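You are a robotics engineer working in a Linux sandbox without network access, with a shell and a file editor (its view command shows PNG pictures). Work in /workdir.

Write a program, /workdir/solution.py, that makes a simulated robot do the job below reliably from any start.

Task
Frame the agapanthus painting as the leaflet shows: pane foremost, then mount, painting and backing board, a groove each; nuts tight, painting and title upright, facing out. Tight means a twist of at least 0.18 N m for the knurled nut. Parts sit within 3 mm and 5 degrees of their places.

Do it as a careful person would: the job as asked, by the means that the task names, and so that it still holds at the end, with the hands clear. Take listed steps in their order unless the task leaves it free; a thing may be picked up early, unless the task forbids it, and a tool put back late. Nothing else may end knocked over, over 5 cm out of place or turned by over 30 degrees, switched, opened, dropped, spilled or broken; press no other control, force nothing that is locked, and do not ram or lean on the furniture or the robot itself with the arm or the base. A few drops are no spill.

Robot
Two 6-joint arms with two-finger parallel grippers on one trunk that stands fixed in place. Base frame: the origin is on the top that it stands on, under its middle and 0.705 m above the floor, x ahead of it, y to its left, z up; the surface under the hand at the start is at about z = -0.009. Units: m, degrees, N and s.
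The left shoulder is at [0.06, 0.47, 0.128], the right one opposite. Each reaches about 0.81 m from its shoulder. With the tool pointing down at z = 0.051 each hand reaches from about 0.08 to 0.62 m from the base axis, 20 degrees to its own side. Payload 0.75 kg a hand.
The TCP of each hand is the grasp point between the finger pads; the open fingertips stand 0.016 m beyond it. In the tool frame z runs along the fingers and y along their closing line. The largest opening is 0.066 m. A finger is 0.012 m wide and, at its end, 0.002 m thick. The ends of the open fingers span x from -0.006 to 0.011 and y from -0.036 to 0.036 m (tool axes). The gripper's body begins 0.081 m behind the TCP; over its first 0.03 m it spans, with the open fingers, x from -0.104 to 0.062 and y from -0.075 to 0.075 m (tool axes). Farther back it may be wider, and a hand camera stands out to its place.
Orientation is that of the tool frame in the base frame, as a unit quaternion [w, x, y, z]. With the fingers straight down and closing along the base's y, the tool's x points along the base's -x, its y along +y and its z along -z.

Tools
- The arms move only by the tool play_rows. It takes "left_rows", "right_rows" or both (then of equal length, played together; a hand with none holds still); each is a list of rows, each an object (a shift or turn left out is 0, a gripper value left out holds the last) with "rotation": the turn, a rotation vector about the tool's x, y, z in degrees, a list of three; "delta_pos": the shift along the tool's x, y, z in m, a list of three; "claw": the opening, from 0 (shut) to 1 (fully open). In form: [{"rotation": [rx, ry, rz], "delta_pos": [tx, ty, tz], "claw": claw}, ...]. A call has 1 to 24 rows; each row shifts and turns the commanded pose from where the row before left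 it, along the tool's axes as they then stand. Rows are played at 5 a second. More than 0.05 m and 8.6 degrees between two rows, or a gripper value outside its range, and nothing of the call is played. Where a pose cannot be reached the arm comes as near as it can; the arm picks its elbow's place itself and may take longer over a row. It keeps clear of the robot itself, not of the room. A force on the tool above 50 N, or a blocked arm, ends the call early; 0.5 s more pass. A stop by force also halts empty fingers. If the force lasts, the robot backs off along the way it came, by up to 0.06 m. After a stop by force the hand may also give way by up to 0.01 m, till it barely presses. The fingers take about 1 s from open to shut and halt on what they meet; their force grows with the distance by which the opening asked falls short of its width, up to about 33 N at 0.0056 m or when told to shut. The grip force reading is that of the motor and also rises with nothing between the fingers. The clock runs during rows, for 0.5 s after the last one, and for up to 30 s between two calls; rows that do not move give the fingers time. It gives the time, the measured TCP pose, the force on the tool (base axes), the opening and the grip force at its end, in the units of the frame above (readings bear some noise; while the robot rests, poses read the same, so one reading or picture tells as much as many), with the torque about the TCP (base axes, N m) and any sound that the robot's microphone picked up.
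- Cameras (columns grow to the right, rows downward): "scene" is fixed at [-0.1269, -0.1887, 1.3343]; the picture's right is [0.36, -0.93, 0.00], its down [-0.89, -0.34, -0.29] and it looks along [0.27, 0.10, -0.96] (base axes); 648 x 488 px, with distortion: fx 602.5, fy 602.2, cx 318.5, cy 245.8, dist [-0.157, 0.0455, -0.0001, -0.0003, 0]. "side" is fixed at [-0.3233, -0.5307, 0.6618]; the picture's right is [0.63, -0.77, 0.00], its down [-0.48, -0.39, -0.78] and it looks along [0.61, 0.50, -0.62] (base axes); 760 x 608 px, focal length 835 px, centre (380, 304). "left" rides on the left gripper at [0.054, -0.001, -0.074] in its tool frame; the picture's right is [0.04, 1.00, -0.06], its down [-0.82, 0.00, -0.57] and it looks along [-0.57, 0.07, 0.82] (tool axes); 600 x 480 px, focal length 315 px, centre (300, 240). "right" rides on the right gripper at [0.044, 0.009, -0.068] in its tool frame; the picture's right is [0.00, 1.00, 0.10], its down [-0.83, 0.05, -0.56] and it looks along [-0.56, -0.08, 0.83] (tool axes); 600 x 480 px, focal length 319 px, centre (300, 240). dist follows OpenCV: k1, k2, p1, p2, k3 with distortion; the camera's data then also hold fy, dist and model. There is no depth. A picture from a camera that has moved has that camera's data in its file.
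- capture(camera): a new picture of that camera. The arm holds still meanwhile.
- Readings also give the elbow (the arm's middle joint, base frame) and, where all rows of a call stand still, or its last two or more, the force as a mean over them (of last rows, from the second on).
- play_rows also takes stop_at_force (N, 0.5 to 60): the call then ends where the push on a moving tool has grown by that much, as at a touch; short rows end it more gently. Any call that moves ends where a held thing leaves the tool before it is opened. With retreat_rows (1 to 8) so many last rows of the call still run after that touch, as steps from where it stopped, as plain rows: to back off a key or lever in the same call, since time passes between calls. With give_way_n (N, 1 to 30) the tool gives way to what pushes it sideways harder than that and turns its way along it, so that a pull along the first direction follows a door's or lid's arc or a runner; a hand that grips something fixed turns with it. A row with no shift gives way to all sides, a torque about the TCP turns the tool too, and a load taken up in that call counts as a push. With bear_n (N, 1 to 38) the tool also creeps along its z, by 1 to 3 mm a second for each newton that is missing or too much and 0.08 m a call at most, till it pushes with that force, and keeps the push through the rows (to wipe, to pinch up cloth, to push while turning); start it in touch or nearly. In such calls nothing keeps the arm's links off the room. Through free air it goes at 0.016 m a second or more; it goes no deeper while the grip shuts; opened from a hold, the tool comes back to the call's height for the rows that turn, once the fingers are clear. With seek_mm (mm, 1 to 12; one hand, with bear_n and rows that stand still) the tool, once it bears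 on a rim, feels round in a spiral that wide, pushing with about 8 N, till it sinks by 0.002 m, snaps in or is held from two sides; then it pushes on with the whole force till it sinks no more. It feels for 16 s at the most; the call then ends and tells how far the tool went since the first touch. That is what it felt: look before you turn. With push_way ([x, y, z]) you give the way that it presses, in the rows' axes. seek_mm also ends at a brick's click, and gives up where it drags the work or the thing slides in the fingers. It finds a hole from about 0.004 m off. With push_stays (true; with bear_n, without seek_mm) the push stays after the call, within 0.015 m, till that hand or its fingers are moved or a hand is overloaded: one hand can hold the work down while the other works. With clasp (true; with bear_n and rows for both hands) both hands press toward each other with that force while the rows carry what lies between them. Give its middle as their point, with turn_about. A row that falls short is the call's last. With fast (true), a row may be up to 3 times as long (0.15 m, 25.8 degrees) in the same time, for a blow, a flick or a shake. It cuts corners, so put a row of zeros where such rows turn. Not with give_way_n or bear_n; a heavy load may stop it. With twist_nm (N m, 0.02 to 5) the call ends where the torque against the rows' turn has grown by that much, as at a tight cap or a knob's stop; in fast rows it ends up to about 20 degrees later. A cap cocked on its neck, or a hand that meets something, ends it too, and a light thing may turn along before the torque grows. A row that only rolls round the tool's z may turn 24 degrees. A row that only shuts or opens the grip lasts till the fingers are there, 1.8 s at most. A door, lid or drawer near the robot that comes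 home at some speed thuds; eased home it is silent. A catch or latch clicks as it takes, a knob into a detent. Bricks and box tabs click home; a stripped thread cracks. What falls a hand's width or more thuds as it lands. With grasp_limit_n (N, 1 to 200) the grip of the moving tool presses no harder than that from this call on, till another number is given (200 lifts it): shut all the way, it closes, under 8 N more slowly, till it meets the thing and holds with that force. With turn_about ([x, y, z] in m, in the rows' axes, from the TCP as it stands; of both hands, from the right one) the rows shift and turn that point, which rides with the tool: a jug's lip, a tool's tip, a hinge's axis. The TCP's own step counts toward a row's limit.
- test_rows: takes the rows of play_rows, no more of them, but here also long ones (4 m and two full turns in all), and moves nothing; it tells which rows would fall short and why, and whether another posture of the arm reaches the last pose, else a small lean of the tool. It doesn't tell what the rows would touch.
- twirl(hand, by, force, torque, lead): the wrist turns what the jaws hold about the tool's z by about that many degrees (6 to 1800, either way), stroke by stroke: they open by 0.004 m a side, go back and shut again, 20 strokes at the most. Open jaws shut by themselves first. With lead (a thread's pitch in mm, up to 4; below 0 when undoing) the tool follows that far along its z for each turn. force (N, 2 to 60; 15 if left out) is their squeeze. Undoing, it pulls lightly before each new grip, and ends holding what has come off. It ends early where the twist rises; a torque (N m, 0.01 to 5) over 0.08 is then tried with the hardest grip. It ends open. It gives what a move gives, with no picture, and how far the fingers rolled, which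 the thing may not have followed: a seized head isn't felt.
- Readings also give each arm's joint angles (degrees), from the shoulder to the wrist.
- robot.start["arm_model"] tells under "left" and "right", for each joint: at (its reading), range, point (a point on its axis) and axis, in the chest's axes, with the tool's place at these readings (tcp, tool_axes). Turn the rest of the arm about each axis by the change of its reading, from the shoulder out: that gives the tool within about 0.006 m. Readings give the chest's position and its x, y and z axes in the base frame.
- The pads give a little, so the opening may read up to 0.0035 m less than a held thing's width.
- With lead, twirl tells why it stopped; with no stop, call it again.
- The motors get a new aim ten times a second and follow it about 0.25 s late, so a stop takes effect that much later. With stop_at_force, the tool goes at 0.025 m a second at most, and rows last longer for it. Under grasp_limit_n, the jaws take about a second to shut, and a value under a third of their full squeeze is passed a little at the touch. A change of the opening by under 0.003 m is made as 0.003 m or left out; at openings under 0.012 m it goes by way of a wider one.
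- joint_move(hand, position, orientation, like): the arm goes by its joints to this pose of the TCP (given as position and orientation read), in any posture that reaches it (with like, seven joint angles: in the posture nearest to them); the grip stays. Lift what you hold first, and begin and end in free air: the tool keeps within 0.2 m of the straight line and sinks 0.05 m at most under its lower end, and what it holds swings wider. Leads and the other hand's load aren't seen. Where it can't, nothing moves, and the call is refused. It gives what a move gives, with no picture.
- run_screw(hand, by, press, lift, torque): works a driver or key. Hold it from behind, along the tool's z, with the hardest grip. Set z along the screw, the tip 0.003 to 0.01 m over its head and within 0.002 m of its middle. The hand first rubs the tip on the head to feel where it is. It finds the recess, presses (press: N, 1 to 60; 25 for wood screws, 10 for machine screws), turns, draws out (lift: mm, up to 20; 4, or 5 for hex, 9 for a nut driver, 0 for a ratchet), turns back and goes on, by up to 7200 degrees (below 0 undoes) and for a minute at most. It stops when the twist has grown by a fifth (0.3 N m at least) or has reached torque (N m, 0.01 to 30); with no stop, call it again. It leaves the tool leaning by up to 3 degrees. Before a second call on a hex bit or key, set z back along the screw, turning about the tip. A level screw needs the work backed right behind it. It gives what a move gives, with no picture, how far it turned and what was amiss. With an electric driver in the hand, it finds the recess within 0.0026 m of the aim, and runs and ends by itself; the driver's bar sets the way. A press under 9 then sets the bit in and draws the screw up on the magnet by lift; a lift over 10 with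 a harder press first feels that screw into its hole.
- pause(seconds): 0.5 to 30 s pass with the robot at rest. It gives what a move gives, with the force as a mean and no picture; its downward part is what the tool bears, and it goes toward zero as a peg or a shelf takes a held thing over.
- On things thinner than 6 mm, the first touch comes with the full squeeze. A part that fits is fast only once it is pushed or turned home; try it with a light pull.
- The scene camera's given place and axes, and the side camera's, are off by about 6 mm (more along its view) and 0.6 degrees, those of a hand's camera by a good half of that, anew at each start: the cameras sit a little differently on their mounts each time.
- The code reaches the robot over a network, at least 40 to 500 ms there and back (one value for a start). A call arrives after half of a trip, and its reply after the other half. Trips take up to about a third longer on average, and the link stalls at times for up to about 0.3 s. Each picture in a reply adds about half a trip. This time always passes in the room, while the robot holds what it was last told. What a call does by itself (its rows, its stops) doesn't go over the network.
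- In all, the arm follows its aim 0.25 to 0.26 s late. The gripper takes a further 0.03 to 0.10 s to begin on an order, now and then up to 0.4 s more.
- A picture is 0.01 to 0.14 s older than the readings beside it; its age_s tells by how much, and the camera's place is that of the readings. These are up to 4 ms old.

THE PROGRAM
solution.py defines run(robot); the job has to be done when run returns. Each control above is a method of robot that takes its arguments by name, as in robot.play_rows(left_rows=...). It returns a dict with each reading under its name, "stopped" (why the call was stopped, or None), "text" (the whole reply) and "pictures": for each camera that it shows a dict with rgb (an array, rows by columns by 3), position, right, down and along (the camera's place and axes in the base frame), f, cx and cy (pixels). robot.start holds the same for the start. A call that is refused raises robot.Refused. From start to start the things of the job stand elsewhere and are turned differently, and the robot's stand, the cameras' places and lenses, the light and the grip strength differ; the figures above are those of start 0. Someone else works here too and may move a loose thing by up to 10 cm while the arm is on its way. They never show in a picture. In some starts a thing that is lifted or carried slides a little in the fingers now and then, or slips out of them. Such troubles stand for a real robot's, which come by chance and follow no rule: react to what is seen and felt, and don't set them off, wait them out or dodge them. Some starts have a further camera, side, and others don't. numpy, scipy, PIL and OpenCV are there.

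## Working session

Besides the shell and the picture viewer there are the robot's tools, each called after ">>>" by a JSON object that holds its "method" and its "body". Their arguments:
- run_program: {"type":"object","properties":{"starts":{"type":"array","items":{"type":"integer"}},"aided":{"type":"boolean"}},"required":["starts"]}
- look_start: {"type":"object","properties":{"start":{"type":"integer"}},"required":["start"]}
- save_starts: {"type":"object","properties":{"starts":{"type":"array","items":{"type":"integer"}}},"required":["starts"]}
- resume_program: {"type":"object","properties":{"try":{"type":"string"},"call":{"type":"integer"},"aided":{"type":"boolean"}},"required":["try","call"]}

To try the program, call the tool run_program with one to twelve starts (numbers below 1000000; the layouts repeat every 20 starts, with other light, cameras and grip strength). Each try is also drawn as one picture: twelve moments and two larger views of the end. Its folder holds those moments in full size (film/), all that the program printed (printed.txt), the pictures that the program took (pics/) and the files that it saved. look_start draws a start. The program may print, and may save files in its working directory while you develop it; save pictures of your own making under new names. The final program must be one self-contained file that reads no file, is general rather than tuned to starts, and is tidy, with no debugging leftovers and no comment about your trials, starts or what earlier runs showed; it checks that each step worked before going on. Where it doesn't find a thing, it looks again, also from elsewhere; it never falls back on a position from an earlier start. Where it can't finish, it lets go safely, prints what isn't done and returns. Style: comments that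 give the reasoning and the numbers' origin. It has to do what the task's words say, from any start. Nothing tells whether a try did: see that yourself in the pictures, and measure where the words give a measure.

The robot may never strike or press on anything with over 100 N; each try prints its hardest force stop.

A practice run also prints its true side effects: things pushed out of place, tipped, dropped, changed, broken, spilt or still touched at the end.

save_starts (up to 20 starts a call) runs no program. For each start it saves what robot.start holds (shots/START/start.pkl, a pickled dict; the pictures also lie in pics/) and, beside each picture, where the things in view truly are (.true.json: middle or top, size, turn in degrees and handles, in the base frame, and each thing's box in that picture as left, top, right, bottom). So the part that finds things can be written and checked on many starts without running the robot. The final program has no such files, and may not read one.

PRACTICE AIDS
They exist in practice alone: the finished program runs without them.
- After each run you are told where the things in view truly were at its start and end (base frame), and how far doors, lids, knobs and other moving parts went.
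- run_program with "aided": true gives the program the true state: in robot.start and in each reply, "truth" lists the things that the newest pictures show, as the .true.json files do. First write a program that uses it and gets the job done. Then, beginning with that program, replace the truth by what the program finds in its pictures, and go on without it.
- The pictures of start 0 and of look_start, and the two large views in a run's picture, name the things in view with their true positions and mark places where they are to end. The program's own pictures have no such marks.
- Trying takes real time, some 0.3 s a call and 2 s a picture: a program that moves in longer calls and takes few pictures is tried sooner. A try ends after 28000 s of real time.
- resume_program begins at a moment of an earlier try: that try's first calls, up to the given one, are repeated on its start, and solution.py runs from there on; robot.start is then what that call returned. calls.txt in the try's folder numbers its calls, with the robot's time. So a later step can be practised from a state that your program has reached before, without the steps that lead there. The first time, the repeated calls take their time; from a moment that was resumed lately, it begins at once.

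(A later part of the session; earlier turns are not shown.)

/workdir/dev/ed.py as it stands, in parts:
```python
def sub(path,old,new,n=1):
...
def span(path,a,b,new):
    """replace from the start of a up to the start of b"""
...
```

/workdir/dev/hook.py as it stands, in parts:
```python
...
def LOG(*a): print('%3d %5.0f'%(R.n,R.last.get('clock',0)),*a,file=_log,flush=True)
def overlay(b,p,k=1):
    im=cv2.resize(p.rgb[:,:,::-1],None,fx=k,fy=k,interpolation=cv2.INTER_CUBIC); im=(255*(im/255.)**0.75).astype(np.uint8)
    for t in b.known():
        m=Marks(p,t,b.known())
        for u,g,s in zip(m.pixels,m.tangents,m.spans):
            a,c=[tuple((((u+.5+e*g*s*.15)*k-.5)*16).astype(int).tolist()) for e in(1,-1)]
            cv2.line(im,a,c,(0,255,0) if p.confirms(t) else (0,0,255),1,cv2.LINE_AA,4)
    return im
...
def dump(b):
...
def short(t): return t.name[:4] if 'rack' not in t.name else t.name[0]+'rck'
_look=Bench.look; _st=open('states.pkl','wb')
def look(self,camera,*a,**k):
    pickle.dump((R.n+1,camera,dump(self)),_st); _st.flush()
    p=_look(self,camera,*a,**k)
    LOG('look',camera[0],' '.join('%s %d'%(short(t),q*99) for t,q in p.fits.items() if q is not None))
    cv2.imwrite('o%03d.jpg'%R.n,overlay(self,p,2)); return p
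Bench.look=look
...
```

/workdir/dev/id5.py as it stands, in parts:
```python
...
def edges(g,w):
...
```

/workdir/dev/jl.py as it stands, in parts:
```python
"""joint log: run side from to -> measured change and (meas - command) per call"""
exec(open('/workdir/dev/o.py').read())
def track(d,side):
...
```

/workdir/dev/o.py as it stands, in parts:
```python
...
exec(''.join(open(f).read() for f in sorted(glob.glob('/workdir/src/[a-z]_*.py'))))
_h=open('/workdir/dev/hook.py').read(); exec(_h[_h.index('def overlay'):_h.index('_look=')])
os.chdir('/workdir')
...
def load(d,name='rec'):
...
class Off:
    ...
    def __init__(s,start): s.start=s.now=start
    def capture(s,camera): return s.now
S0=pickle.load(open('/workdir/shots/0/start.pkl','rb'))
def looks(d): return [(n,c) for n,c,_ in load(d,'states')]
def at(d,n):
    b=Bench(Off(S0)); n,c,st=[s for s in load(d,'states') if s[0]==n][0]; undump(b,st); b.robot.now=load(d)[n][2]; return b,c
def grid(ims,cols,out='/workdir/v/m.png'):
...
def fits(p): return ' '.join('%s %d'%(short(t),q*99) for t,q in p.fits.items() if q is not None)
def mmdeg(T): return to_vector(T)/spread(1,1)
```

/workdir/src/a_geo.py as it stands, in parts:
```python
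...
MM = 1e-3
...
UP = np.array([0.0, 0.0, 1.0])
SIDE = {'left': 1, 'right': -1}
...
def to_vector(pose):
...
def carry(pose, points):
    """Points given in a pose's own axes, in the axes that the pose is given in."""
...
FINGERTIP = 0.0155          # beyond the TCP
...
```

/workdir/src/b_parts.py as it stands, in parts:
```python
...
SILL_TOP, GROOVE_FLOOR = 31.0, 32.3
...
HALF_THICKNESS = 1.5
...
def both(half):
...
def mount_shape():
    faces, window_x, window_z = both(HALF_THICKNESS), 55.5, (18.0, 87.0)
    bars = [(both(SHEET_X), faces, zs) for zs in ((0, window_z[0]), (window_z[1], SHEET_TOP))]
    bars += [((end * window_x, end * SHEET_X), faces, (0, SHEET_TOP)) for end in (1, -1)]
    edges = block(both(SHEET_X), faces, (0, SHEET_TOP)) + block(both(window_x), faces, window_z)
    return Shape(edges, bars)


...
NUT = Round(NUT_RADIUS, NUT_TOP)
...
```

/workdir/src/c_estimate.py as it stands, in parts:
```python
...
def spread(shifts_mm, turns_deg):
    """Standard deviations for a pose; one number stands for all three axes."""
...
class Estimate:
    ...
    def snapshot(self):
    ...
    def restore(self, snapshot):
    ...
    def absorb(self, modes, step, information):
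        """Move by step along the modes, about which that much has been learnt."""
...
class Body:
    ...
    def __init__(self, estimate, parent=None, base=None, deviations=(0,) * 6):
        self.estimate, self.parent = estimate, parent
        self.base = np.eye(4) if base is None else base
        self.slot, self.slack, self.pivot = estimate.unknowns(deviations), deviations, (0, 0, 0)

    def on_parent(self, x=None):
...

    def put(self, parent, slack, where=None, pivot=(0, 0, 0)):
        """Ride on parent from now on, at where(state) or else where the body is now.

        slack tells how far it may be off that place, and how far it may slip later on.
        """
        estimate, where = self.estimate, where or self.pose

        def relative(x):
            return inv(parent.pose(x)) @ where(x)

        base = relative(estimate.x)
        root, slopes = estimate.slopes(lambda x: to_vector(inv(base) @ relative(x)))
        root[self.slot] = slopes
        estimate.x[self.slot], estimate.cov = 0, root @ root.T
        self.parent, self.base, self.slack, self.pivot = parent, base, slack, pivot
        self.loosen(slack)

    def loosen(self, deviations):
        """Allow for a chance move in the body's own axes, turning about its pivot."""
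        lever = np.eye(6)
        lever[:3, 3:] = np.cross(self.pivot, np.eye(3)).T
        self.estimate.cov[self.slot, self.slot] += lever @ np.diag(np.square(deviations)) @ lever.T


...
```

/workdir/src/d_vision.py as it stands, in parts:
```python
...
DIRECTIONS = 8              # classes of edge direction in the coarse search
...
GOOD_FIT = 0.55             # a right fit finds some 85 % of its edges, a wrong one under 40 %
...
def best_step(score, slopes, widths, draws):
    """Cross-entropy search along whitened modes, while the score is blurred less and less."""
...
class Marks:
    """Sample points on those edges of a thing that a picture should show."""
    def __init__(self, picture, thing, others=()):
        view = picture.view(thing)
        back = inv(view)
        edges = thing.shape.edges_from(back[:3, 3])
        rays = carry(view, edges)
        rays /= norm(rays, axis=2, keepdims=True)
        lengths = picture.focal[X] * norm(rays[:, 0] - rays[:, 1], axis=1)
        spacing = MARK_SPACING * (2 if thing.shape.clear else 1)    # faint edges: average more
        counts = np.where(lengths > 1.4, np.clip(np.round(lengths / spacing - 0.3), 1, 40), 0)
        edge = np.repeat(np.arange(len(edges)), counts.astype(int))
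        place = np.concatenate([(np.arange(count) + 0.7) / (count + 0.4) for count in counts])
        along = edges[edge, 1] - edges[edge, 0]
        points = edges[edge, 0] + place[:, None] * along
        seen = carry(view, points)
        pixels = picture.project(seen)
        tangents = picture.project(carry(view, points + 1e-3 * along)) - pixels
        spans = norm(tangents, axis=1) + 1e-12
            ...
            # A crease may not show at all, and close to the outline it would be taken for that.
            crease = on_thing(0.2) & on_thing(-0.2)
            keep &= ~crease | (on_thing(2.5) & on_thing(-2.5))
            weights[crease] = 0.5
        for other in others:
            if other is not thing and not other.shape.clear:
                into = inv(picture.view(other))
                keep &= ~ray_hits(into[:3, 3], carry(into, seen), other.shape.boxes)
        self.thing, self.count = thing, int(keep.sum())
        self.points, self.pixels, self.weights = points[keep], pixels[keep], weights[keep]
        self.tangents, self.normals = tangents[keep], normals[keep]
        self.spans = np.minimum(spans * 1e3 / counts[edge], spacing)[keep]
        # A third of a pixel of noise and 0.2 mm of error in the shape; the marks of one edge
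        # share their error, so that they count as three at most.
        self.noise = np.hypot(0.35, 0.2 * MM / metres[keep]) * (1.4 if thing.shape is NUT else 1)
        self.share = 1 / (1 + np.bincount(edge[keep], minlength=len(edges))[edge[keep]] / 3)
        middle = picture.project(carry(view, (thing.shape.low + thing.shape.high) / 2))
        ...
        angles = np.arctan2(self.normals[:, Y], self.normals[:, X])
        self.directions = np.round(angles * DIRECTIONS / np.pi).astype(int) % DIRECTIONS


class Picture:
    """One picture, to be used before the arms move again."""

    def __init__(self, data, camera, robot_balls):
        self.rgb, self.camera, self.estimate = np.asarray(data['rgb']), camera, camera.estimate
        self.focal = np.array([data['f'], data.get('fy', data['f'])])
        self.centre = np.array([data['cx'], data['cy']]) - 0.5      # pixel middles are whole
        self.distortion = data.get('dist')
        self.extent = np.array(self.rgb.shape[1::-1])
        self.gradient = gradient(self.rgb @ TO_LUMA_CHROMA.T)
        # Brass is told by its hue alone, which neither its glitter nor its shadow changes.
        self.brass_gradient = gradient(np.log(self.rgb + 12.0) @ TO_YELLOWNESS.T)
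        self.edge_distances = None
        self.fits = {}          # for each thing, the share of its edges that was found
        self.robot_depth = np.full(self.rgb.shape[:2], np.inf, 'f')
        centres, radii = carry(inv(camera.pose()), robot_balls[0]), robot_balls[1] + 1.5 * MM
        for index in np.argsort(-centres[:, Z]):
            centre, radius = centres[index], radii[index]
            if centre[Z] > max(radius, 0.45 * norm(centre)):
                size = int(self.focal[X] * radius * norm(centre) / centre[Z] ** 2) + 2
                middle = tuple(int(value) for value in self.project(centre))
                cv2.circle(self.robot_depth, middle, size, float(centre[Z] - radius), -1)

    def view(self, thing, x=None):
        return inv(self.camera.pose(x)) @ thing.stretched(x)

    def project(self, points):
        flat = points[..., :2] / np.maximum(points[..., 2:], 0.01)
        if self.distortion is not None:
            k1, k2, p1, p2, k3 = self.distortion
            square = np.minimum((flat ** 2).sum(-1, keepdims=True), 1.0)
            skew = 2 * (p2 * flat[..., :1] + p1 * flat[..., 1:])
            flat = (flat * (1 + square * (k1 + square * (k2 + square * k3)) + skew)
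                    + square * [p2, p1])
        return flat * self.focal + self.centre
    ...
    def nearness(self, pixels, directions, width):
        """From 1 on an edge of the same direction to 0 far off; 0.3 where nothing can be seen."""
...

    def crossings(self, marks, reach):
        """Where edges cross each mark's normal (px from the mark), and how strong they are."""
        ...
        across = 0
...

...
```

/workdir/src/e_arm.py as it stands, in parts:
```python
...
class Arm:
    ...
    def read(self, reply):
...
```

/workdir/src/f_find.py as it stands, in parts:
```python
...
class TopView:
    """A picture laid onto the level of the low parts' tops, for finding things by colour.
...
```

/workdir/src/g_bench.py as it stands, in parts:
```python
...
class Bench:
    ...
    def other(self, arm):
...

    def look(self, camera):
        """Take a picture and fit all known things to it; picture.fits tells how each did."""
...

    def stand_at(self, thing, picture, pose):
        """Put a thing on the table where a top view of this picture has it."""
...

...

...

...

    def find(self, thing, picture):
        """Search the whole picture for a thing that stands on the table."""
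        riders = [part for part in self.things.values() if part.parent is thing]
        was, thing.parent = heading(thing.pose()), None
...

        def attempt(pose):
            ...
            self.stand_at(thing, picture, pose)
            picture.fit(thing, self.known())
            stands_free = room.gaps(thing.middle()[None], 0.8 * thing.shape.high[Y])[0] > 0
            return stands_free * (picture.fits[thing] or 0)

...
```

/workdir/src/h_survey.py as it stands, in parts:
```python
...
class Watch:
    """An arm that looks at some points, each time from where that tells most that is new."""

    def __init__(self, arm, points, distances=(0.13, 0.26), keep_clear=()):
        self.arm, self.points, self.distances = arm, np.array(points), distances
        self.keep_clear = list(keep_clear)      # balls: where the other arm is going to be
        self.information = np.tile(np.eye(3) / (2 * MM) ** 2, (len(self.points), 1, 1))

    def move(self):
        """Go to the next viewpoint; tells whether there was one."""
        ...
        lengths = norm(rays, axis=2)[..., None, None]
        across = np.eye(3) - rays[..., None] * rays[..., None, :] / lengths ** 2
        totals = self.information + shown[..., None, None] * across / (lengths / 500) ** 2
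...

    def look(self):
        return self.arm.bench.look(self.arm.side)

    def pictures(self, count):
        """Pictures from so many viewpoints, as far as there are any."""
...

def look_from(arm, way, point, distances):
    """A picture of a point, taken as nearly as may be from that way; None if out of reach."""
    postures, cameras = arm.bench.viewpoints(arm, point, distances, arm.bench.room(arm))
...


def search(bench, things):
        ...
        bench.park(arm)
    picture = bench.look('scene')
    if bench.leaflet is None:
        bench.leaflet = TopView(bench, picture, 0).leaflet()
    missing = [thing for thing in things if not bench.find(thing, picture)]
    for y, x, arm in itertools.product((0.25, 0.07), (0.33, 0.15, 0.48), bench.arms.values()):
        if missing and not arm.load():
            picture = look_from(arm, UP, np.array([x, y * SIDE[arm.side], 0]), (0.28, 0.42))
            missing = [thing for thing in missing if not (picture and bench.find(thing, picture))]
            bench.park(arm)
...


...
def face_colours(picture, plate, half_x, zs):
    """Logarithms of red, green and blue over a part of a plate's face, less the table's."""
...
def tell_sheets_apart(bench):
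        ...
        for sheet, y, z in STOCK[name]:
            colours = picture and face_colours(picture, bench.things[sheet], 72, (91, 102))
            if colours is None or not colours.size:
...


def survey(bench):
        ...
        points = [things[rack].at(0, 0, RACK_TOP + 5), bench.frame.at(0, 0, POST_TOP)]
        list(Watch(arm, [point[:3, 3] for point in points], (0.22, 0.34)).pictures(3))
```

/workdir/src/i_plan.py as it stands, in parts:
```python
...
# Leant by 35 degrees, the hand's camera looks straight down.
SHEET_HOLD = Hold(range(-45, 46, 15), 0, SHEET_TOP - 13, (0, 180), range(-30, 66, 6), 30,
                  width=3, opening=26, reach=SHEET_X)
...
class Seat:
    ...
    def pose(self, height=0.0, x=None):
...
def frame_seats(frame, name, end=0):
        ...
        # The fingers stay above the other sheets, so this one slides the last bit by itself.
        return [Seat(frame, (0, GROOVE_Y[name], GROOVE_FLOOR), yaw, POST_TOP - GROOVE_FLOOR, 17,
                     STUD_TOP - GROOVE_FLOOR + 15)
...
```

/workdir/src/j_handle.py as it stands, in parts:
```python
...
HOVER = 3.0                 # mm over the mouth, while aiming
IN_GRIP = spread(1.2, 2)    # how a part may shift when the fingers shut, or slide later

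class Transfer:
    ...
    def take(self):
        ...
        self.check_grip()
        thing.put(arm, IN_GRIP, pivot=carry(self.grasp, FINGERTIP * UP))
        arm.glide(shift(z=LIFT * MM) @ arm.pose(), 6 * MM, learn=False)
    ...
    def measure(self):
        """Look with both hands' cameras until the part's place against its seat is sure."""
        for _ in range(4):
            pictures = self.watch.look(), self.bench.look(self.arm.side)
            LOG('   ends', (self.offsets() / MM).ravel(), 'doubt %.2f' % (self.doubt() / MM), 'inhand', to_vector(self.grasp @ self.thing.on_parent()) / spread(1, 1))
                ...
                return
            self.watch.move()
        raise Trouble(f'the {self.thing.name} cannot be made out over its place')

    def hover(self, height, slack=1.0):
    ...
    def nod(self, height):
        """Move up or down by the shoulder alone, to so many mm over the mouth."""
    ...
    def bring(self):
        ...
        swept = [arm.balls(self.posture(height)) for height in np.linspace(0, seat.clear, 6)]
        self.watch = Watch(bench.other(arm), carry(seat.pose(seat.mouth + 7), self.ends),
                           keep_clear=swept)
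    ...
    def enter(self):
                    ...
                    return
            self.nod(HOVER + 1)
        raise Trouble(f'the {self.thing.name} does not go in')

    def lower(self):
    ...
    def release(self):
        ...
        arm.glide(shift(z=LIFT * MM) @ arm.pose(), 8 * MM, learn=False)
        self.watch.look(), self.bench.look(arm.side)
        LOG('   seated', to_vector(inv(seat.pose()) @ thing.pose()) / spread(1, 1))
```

View /workdir/v/m.png

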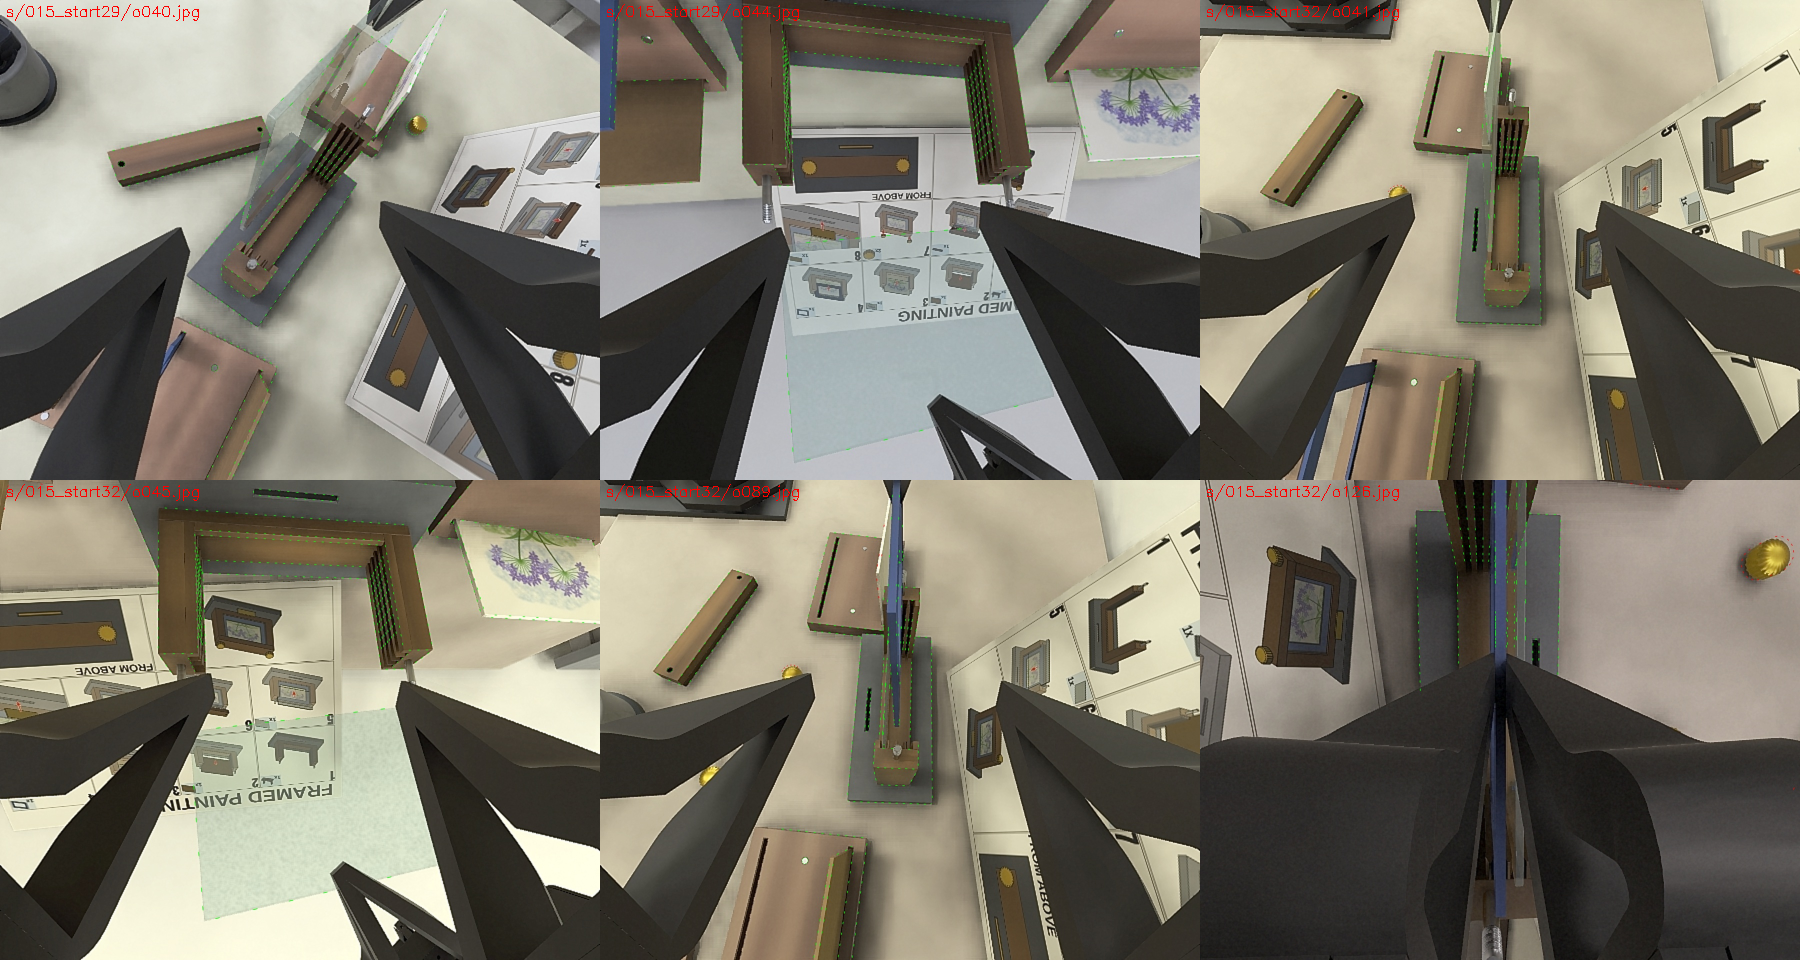

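```bash
cd /workdir && cp -r src /tmp/src_before_look && python3 - <<'E'
import sys; sys.path.insert(0,'dev')
from ed import *
sub('src/b_parts.py',"both(HALF_THICKNESS), 55.5, (18.0, 87.0)","both(1.25), 56.0, (17.4, 87.6)")
V='src/d_vision.py'
sub(V,"1, 40), 0)","1, 24), 0)")
sub(V,"self.thing, self.count = thing, int(keep.sum())","self.picture, self.thing, self.count = picture, thing, int(keep.sum())")
sub(V,"        self.tangents, self.normals = tangents[keep], normals[keep]\n","        self.tangents, self.normals, self.metres = tangents[keep], normals[keep], metres[keep]\n")
sub(V,"0.2 * MM / metres[keep])","0.2 * MM / self.metres)")
sub(V,'''% DIRECTIONS


class Picture:
    """One picture, to be used before the arms move again."""
''','''% DIRECTIONS

    def pixels_at(self, x):
        return self.picture.project(carry(self.picture.view(self.thing, x), self.points))

    def offsets(self, x):
        """How far the marks move along their normals with the state x."""
        return ((self.pixels_at(x) - self.pixels) * self.normals).sum(-1)

    def crossings(self, reach):
        """Where edges cross each mark's normal (px from the mark), and how strong they are."""
        offsets, shape = np.arange(-reach, reach + 0.1, 0.5), self.thing.shape
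        places = np.linspace(-0.4, 0.4, 7 if shape.clear else 3)
        slopes = self.picture.brass_gradient if shape is NUT else self.picture.gradient
        across = 0
        for place in places:
            start = self.pixels + place * self.spans[:, None] * self.tangents
            grid = (start[:, None] + offsets[:, None] * self.normals[:, None]).astype('f')
            for axis in (X, Y):
                across = across + (cv2.remap(slopes[axis], grid, None, cv2.INTER_CUBIC)
                                   * self.normals[:, axis, None, None])
        # In units of the faintest edge that counts, in grey levels a pixel.
        size = norm(across, axis=2) / len(places) / (1.0 if shape.clear else 2.0)
        before, here, after = size[:, :-4], size[:, 2:-2], size[:, 4:]
        bulge = 2 * here - before - after
        peak = (here >= size[:, 1:-3]) & (here > size[:, 3:-1]) & (here > 1) & (bulge > 0)
        refined = offsets[2:-2] + np.clip((after - before) / np.maximum(2 * bulge, 1e-6), -0.5, 0.5)
        return refined, np.where(peak, np.minimum(here, 7), 0)


def joined(all_marks, *names):
    return [np.concatenate([getattr(marks, name) for marks in all_marks]) for name in names]


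class Picture:
    """One camera's picture, with what the robot itself hides in it."""
''')
sub(V,"        self.rgb, self.camera, self.estimate = np.asarray(data['rgb']), camera, camera.estimate\n","        self.rgb, self.camera = np.asarray(data['rgb']), camera\n")
sub(V,"        self.fits = {}          # for each thing, the share of its edges that was found\n","")
span(V,"    def crossings(self, marks, reach):",None,'''
class Look:
    """Pictures of one moment. They are fitted together, before the arms move again."""

    def __init__(self, estimate, pictures):
        self.estimate, self.pictures, self.picture = estimate, pictures, pictures[0]
        self.fits = {}          # for each thing, the share of its edges that was found

    def marks(self, things, others):
        all_marks = [Marks(picture, thing, others) for picture in self.pictures for thing in things]
        return [marks for marks in all_marks if marks.count]

    def align(self, things, others):
        """Bring things to within some pixels of their edges, if they may be farther off."""
        all_marks = self.marks(things, others)
        counts = [marks.count for marks in all_marks]
        if sum(counts) < 8:
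            return
        some = slice(None, None, 1 + sum(counts) // 400)
        modes, slopes = self.estimate.modes(lambda x: np.concatenate(
            [marks.pixels_at(x) for marks in all_marks], -2)[..., some, :], 8)
        doubt = np.sqrt(2 * (slopes ** 2).sum() / len(slopes))
        if doubt < 7:
            return
        owners = np.repeat([marks.picture for marks in all_marks], counts)[some]
        pixels, directions, weights = (
            values[some] for values in joined(all_marks, 'pixels', 'directions', 'weights'))

        def score(steps, width):
            moved, total = pixels + (steps @ slopes.T).reshape(len(steps), -1, 2), 0
            for picture in self.pictures:
                own = owners == picture
                total += 2 * picture.nearness(moved[:, own], directions[own], width) @ weights[own]
            return total

        step = best_step(score, slopes, np.geomspace(min(doubt / 2, 10), 1.4, 7), 2500)
        self.estimate.absorb(modes, step, slopes.T @ slopes / len(slopes) / 1.5 ** 2)

    def fit(self, thing, others, least=GOOD_FIT):
        """Fit a thing's edges, take the result in if enough of them are found, and tell so."""
        before = self.estimate.snapshot()
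        if not thing.shape.clear:
            self.align([thing], others)
        self.fits[thing] = self.refine(self.marks([thing], others))
        if not self.confirms(thing, least):
            self.estimate.restore(before)
        return self.confirms(thing, least)

    def refine(self, all_marks):
        """Move marks onto edges. Gives the share that found one, or None for too few marks."""
        estimate = self.estimate
        if sum(marks.count for marks in all_marks) < 8:
            return None
        worth, share, noise, bleed, metres = joined(all_marks, 'weights', 'share', 'noise',
                                                    'bleed', 'metres')

        def offsets(x):
            return np.concatenate([marks.offsets(x) for marks in all_marks], -1)

        # The last mode changes no state: colour bleeds, so that a nut may look larger than it is.
        modes, slopes = estimate.modes(offsets, 2 + 6 * len(all_marks))
        modes, slopes = np.pad(modes, ((0, 0), (0, 1))), np.c_[slopes, bleed]
        doubt = norm(slopes, axis=1)
        if worth.sum() < min(4 + 2 * doubt.mean(), 14):     # a chance match is too likely
            return None
        reach = np.clip(round(3 * doubt.max()), 7, 30)
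        found, strength = np.concatenate([marks.crossings(reach) for marks in all_marks], 1)
        step, index = np.zeros(slopes.shape[1]), np.arange(len(found))

        def score(steps, width):
            # A lone edge on a mark's normal is strong evidence, one among many is weak.
            blurred = cv2.GaussianBlur(strength, (0, 1), 2 * width)
            odds = np.log(0.3 + 0.7 * blurred / (strength.mean(1, keepdims=True) + 0.1))
            bins = np.round(2 * steps @ slopes.T).astype(int) + odds.shape[1] // 2
            return odds[index, bins.clip(0, odds.shape[1] - 1)] @ (worth * share ** 0.5)

        if doubt.mean() > 0.7:
            step = best_step(score, slopes, np.geomspace(max(doubt.mean() / 2, 1), 0.6, 5), 1500)
        for width in (3, 2.5, 2, 2, 1.7, 1.7):
            window = width * noise
            misses = found - (offsets(estimate.x + modes @ step) + step[-1] * bleed)[:, None]
            nearest = (np.log(strength + 1e-300) - 0.5 * (misses / window[:, None]) ** 2).argmax(1)
            miss = np.where(strength[index, nearest] > 0, misses[index, nearest], 1e3)
            weights = worth * share / (noise * (1 + (miss / window) ** 2)) ** 2
            information = (slopes.T * weights) @ slopes
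            step = np.linalg.solve(np.eye(len(step)) + information,
                                   (slopes.T * weights) @ (miss + slopes @ step))
        # From afar, neighbouring edges blur into one, so such a picture is trusted less.
        estimate.absorb(modes, step, information / max(np.median(metres) / MM, 1) ** 3)
        return np.average(np.abs(miss) < 2 * noise, weights=worth)

    def follow(self, thing, others):
        """Fit a known thing. If that goes badly it may have slipped, so it is tried afresh."""
        before = self.estimate.snapshot()
        self.fit(thing, others)
        first, after = self.fits[thing], self.estimate.snapshot()
        if first is not None and first < 0.85:
            self.estimate.restore(before)
            thing.loosen(thing.slack)
            if not self.fit(thing, others, max(first + 0.12, GOOD_FIT)):
                self.estimate.restore(after)
                self.fits[thing] = first

    def confirms(self, thing, least=GOOD_FIT):
        return (self.fits.get(thing) or 0) >= least
''')
C='src/c_estimate.py'
sub(C,"deviations, (0, 0, 0)\n","deviations, np.eye(4)\n")
sub(C,"pivot=(0, 0, 0)):","pivot=np.eye(4)):")
span(C,'''        """Allow for a chance move in''',"        self.estimate.cov[self.slot, self.slot] +=",'''        """Allow for a chance move along and about the axes of the body's pivot."""
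        axes = self.pivot[:3, :3]
        lever = np.kron(np.eye(2), axes)
        lever[:3, 3:] = np.cross(self.pivot[:3, 3], axes.T).T
''')
G='src/g_bench.py'
span(G,"    def look(self, camera):","    def stand_at(",'''    def look(self, *cameras):
        """Take pictures and fit all known things to them."""
        look, known = Look(self.estimate, [self.picture(name) for name in cameras]), self.known()
        look.align([thing for thing in known
                    if not thing.shape.clear and not isinstance(thing.parent, Arm)], known)
        for thing in sorted(known, key=lambda thing: (
                thing.parent is not self.table, thing.shape.clear,
                -sum(marks.count for marks in look.marks([thing], ())))):
            look.follow(thing, known)
        return look

''')
sub(G,'''    def find(self, thing, picture):
        """Search the whole picture for a thing that stands on the table."""
''','''    def find(self, thing, look):
        """Search a whole picture for a thing that stands on the table."""
        picture = look.picture
''')
sub(G,"picture.fit(thing, self.known())","look.fit(thing, self.known())")
sub(G,"(picture.fits[thing] or 0)","(look.fits[thing] or 0)")
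H='src/h_survey.py'
sub(H,"keep_clear=()):\n        self.arm, self.points, self.distances = arm, np.array(points), distances\n","keep_clear=(), face=None):\n        self.arm, self.points, self.distances = arm, np.array(points), distances\n        self.face = face                        # the normal of a plate, not to be seen edge on\n")
sub(H,"        across = np.eye(3)","        if self.face is not None:\n            shown &= np.abs(rays @ self.face) > 0.35 * norm(rays, axis=2)\n        across = np.eye(3)")
span(H,"    def look(self):","def look_from",'''    def looks(self, count):
        """Looks from so many viewpoints, as far as there are any."""
        for _ in range(count):
            if not self.move():
                return
            yield self.arm.bench.look(self.arm.side)


''')
sub(H,"A picture of a point, taken as","A look at a point, as")
sub(H,"    picture = bench.look('scene')","    look = bench.look('scene')")
sub(H,"TopView(bench, picture, 0)","TopView(bench, look.picture, 0)")
sub(H,"if not bench.find(thing, picture)]","if not bench.find(thing, look)]")
sub(H,"picture = look_from","look = look_from",2)
sub(H,"(picture and bench.find(thing, picture))","(look and bench.find(thing, look))")
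sub(H,"picture and face_colours(picture,","look and face_colours(look.picture,")
sub(H,".pictures(3)",".looks(3)")
I='src/i_plan.py'
sub(I,"SHEET_TOP - 13,","SHEET_TOP - 24,")
sub(I,"POST_TOP - GROOVE_FLOOR, 17,","POST_TOP - GROOVE_FLOOR, 27,")
J='src/j_handle.py'
sub(J,"IN_GRIP = spread(1.2, 2)    # how a part may shift when the fingers shut, or slide later","# How a part may shift when the fingers shut, or slide later: mostly along the pads.\nIN_GRIP = spread((2, 0.5, 2.5), (0.8, 3.5, 0.8))")
sub(J,"pivot=carry(self.grasp, FINGERTIP * UP))","pivot=self.grasp)")
span(J,"        for _ in range(4):\n            pictures","            self.watch.move()\n        raise",'''        self.thing.loosen(IN_GRIP / 5)
        for _ in range(4):
            look = self.bench.look(*SIDE)
            LOG('   ends', (self.offsets() / MM).ravel(), 'doubt %.2f' % (self.doubt() / MM), 'inhand', to_vector(self.grasp @ self.thing.on_parent()) / spread(1, 1))
            if (self.doubt() < 0.5 * MM and look.confirms(self.thing, 0.7)
                    and look.confirms(self.seat.stand)):
                return
''')
span(J,"        self.watch = Watch(","        self.watch.move()\n        self.measure()\n        self.nod(10)",'''        half = self.thing.shape.high[Z] / 2 / MM
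        points = [carry(seat.pose(seat.mouth + height), self.ends) for height in (0, half)]
        self.watch = Watch(bench.other(arm), np.vstack(points), keep_clear=swept,
                           face=seat.pose()[:3, Y] if self.hold.reach else None)
''')
sub(J,"self.watch.look(), self.bench.look(arm.side)\n        LOG('   seated'","self.bench.look(*SIDE)\n        LOG('   seated'")
sub(J,"            self.nod(HOVER + 1)\n","            self.nod(HOVER + 1)\n            self.thing.loosen(IN_GRIP / 2)\n")
K='dev/hook.py'
sub(K,"def overlay(b,p,k=1):\n","def overlay(b,L,k=1): return np.hstack([overlay1(b,L,p,k) for p in L.pictures])\ndef overlay1(b,L,p,k):\n")
sub(K,"if p.confirms(t)","if L.confirms(t)")
span(K,"def look(self,camera,*a,**k):","    cv2.imwrite('o%03d",'''def look(self,*cameras):
    pickle.dump((R.n+1,cameras,dump(self)),_st); _st.flush()
    p=_look(self,*cameras)
    LOG('look',''.join(c[0] for c in cameras),' '.join('%s %d'%(short(t),q*99) for t,q in p.fits.items() if q is not None))
''')
O='dev/o.py'
sub(O,"def capture(s,camera): return s.now","def capture(s,camera): return s.now.get(camera,s.now)")
sub(O,"b.robot.now=load(d)[n][2]; return b,c","c=(c,) if isinstance(c,str) else c; b.robot.now={r[1]['camera']:r[2] for r in load(d)[n:n+2][::-1] if r[0]=='capture'}; return b,c")
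E
cat > /tmp/j.py <<'E'
exec(open('dev/o.py').read())
for d,ns in (('015_start29',(83,94,101,130,162,174,177,185)),('015_start32',(89,99,103,122,125,134))):
  for n in ns:
    b,c=at(d,n); t=b.things['mount']
    for u in b.things.values(): u.pivot=np.eye(4)
    t.pivot=inv(t.on_parent()); t.slack=IN_GRIP; t.loosen(IN_GRIP/5); t0=time.time(); L=b.look(*SIDE)
    print(d,n,fits(L),mmdeg(inv(b.frame.pose())@t.pose()),'%.1fs'%(time.time()-t0))
E
OMP_NUM_THREADS=1 python3 /tmp/j.py; ./mk.sh t_job
```

```text
015_start29 83 fram 78 lrck 94 rail 97 rrck 83 firs 72 hold 70 seco 59 moun 88 back 77 pain 83 pane 57 [  2.63   2.85 175.58   4.34   3.49   0.23] 0.6s
015_start29 94 fram 81 rail 99 lrck 93 rrck 82 hold 94 firs 55 moun 74 back 69 pain 90 pane 73 [  0.94  -0.11 139.04   1.9    0.32   0.1 ] 0.6s
015_start29 101 fram 80 rail 97 rrck 74 lrck 91 firs 60 hold 94 moun 73 back 67 pain 84 pane 63 [  2.63  -1.19 138.97   1.23  -0.93   0.01] 0.6s
015_start29 130 fram 91 rrck 88 rail 99 lrck 95 hold 81 moun 88 back 91 titl 99 pane 89 [  3.3   -1.3  139.38   0.96  -1.57  -0.17] 0.4s
015_start29 162 fram 83 rail 96 rrck 87 lrck 93 hold 99 seco 66 moun 83 back 72 pain 21 pane 55 [  2.15   0.33 138.11  -0.41  -1.07   1.19] 0.6s
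015_start29 174 fram 83 rail 94 rrck 87 lrck 90 hold 99 seco 72 moun 84 back 64 pain 21 pane 68 [  3.79  -0.45 132.45  -0.76  -2.91   0.43] 0.5s
015_start29 177 fram 82 rail 95 rrck 85 lrck 89 hold 99 seco 99 moun 84 back 66 pain 28 [  4.29  -0.04 138.96  -0.28  -2.19   0.49] 0.5s
015_start29 185 fram 84 rail 94 rrck 89 lrck 95 hold 99 seco 88 moun 81 back 69 pain 21 pane 82 [  4.17  -0.34 131.87  -0.72  -3.27   0.41] 0.4s
015_start32 89 fram 96 rrck 84 lrck 99 rail 95 hold 82 seco 77 moun 83 back 90 pain 99 pane 90 [ -0.56   0.37 164.27   3.32  -3.42   0.79] 0.4s
015_start32 99 fram 87 rrck 96 lrck 86 seco 71 rail 49 moun 90 pain 94 pane 82 [ -0.13  -0.12 122.47  -0.75  -0.75  -0.2 ] 0.4s
015_start32 103 fram 92 lrck 95 rrck 94 rail 91 seco 71 firs 93 hold 99 moun 86 pain 99 pane 85 [  1.01   2.92 124.23   1.16  -1.67  -0.2 ] 0.4s
015_start32 122 fram 95 rrck 90 rail 95 lrck 99 seco 60 moun 75 back 92 pain 80 pane 75 [ -0.8   -1.66 107.75  -1.18   1.44   0.16] 0.4s
015_start32 125 fram 88 rrck 85 rail 96 lrck 99 seco 60 moun 97 back 91 pane 93 [-0.09 -1.1  44.56 -0.55  0.24  0.07] 0.3s
015_start32 134 fram 89 rrck 82 rail 96 lrck 99 seco 44 moun 80 back 84 pane 99 [-0.22 -4.2  44.25 -2.4   0.74  0.27] 0.4s
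```

>>> {"method": "run_program", "body": {"starts": [29,32,34], "aided": true}}

```text
start 29: the program ran to its end; ended at 145 s after 65 calls; force stops 0; side effects: frame glass is still touched; picture: runs/016_start29/film.png
truly, at the start (base frame, m): standing frame middle [0.351, 0.026, 0.079], turned -96.0 degrees; acrylic pane middle [0.303, 0.276, 0.055], turned -87.0 degrees; blue window mount middle [0.329, -0.207, 0.055], turned -87.0 degrees; agapanthus painting middle [0.393, 0.28, 0.055], turned -87.0 degrees; backing board middle [0.416, -0.203, 0.055], turned -87.0 degrees; top rail middle [0.216, 0.055, 0.005], turned 53.0 degrees; title plate middle [0.257, -0.21, 0.012], turned -87.0 degrees; knurled nut middle [0.451, 0.284, 0.005], turned 162.0 degrees; knurled nut middle [0.193, -0.282, 0.005], turned -141.0 degrees; framing leaflet middle [0.622, 0.104, 0.132], turned -91.0 degrees
truly, at the end (base frame, m): standing frame middle [0.351, 0.026, 0.079], turned -96.0 degrees; acrylic pane middle [0.344, 0.026, 0.112], turned -96.0 degrees; blue window mount middle [0.329, -0.207, 0.055], turned -87.0 degrees; agapanthus painting middle [0.393, 0.28, 0.055], turned -87.0 degrees; backing board middle [0.416, -0.203, 0.055], turned -87.0 degrees; top rail middle [0.216, 0.055, 0.005], turned 53.0 degrees; title plate middle [0.257, -0.21, 0.012], turned -87.0 degrees; knurled nut middle [0.451, 0.284, 0.005], turned 162.0 degrees; knurled nut middle [0.193, -0.282, 0.005], turned -141.0 degrees; framing leaflet middle [0.622, 0.104, 0.132], turned -91.0 degrees
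the pane cannot be made out over its place

start 32: the program crashed; ended at 221 s after 104 calls; force stops 0; side effects: frame mount is still touched; picture: runs/016_start32/film.png
truly, at the start (base frame, m): standing frame middle [0.342, 0.033, 0.065], turned -92.0 degrees; acrylic pane middle [0.248, 0.237, 0.044], turned -96.0 degrees; blue window mount middle [0.206, -0.18, 0.044], turned -96.0 degrees; agapanthus painting middle [0.332, 0.228, 0.044], turned -96.0 degrees; backing board middle [0.291, -0.189, 0.044], turned -96.0 degrees; top rail middle [0.099, 0.155, 0.0], turned 69.0 degrees; title plate middle [0.148, -0.175, 0.007], turned -96.0 degrees; knurled nut middle [0.145, -0.046, 0.0], turned -85.0 degrees; knurled nut middle [0.216, 0.08, 0.0], turned -100.0 degrees; framing leaflet middle [0.507, -0.097, 0.105], turned -86.0 degrees
truly, at the end (base frame, m): standing frame middle [0.342, 0.033, 0.065], turned -92.0 degrees; acrylic pane middle [0.334, 0.033, 0.069], turned -92.0 degrees; blue window mount middle [0.206, -0.181, 0.093], turned -95.0 degrees; agapanthus painting middle [0.332, 0.228, 0.044], turned -96.0 degrees; backing board middle [0.291, -0.189, 0.044], turned -96.0 degrees; top rail middle [0.099, 0.155, 0.0], turned 69.0 degrees; title plate middle [0.148, -0.175, 0.007], turned -96.0 degrees; knurled nut middle [0.145, -0.046, 0.0], turned -85.0 degrees; knurled nut middle [0.216, 0.08, 0.0], turned -100.0 degrees; framing leaflet middle [0.507, -0.097, 0.105], turned -86.0 degrees
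Traceback (most recent call last):
  File "solution.py", line 1789, in run
    t=Transfer(Plan(b,b.things[n],frame_seats(b.frame,n))); t.take(); t.bring(); t.enter(); t.lower(); t.release()
                                                                      ~~~~~~~^^
  File "solution.py", line 1676, in bring
    bench.go(arm, self.posture(seat.clear))
    ~~~~~~~~^^^^^^^^^^^^^^^^^^^^^^^^^^^^^^^
  File "solution.py", line 1226, in go
    arm.travel(q, opening)
    ~~~~~~~~~~^^^^^^^^^^^^
  File "solution.py", line 1774, in g
    try: r=f(*a,**k)
           ~^^^^^^^^
  File "solution.py", line 1016, in travel
    stopped = self.follow(path[1:], opening=opening)
  File "solution.py", line 986, in follow
    stopped = self.send(path - self.lags(path, ways), **options)
  File "solution.py", line 972, in send
    reply = self.bench.call('play_rows', **{self.side + '_rows': rows[first:first + 24]},
  File "solution.py", line 1176, in call
    reply = getattr(self.robot, control)(**arguments)
  File "solution.py", line 1733, in call
    out = getattr(s.r, name)(**kw); s.n += 1
Refused: row 1 steps farther than a row can; nothing moved

start 34: the program ran to its end; ended at 527 s after 255 calls; force stops 0; side effects: none; picture: runs/016_start34/film.png
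truly, at the start (base frame, m): standing frame middle [0.276, 0.073, 0.069], turned -89.0 degrees; acrylic pane middle [0.226, 0.274, 0.048], turned -88.0 degrees; blue window mount middle [0.242, -0.155, 0.048], turned -88.0 degrees; agapanthus painting middle [0.314, 0.277, 0.048], turned -88.0 degrees; backing board middle [0.325, -0.152, 0.048], turned -88.0 degrees; top rail middle [0.113, 0.247, 0.005], turned 115.0 degrees; title plate middle [0.181, -0.157, 0.011], turned -88.0 degrees; knurled nut middle [0.183, -0.057, 0.005], turned -166.0 degrees; knurled nut middle [0.371, -0.087, 0.005], turned -15.0 degrees; framing leaflet middle [0.547, 0.074, 0.126], turned -90.0 degrees
truly, at the end (base frame, m): standing frame middle [0.276, 0.073, 0.069], turned -89.0 degrees; acrylic pane middle [0.269, 0.072, 0.073], turned -89.0 degrees; blue window mount middle [0.276, 0.073, 0.073], turned -89.0 degrees; agapanthus painting middle [0.282, 0.072, 0.073], turned -89.0 degrees; backing board middle [0.288, 0.073, 0.073], turned -89.0 degrees; top rail middle [0.279, 0.072, 0.123], turned 91.0 degrees; title plate middle [0.181, -0.157, 0.011], turned -88.0 degrees; knurled nut middle [0.183, -0.057, 0.005], turned -166.0 degrees; knurled nut middle [0.371, -0.087, 0.005], turned -15.0 degrees; framing leaflet middle [0.547, 0.074, 0.126], turned -90.0 degrees
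```

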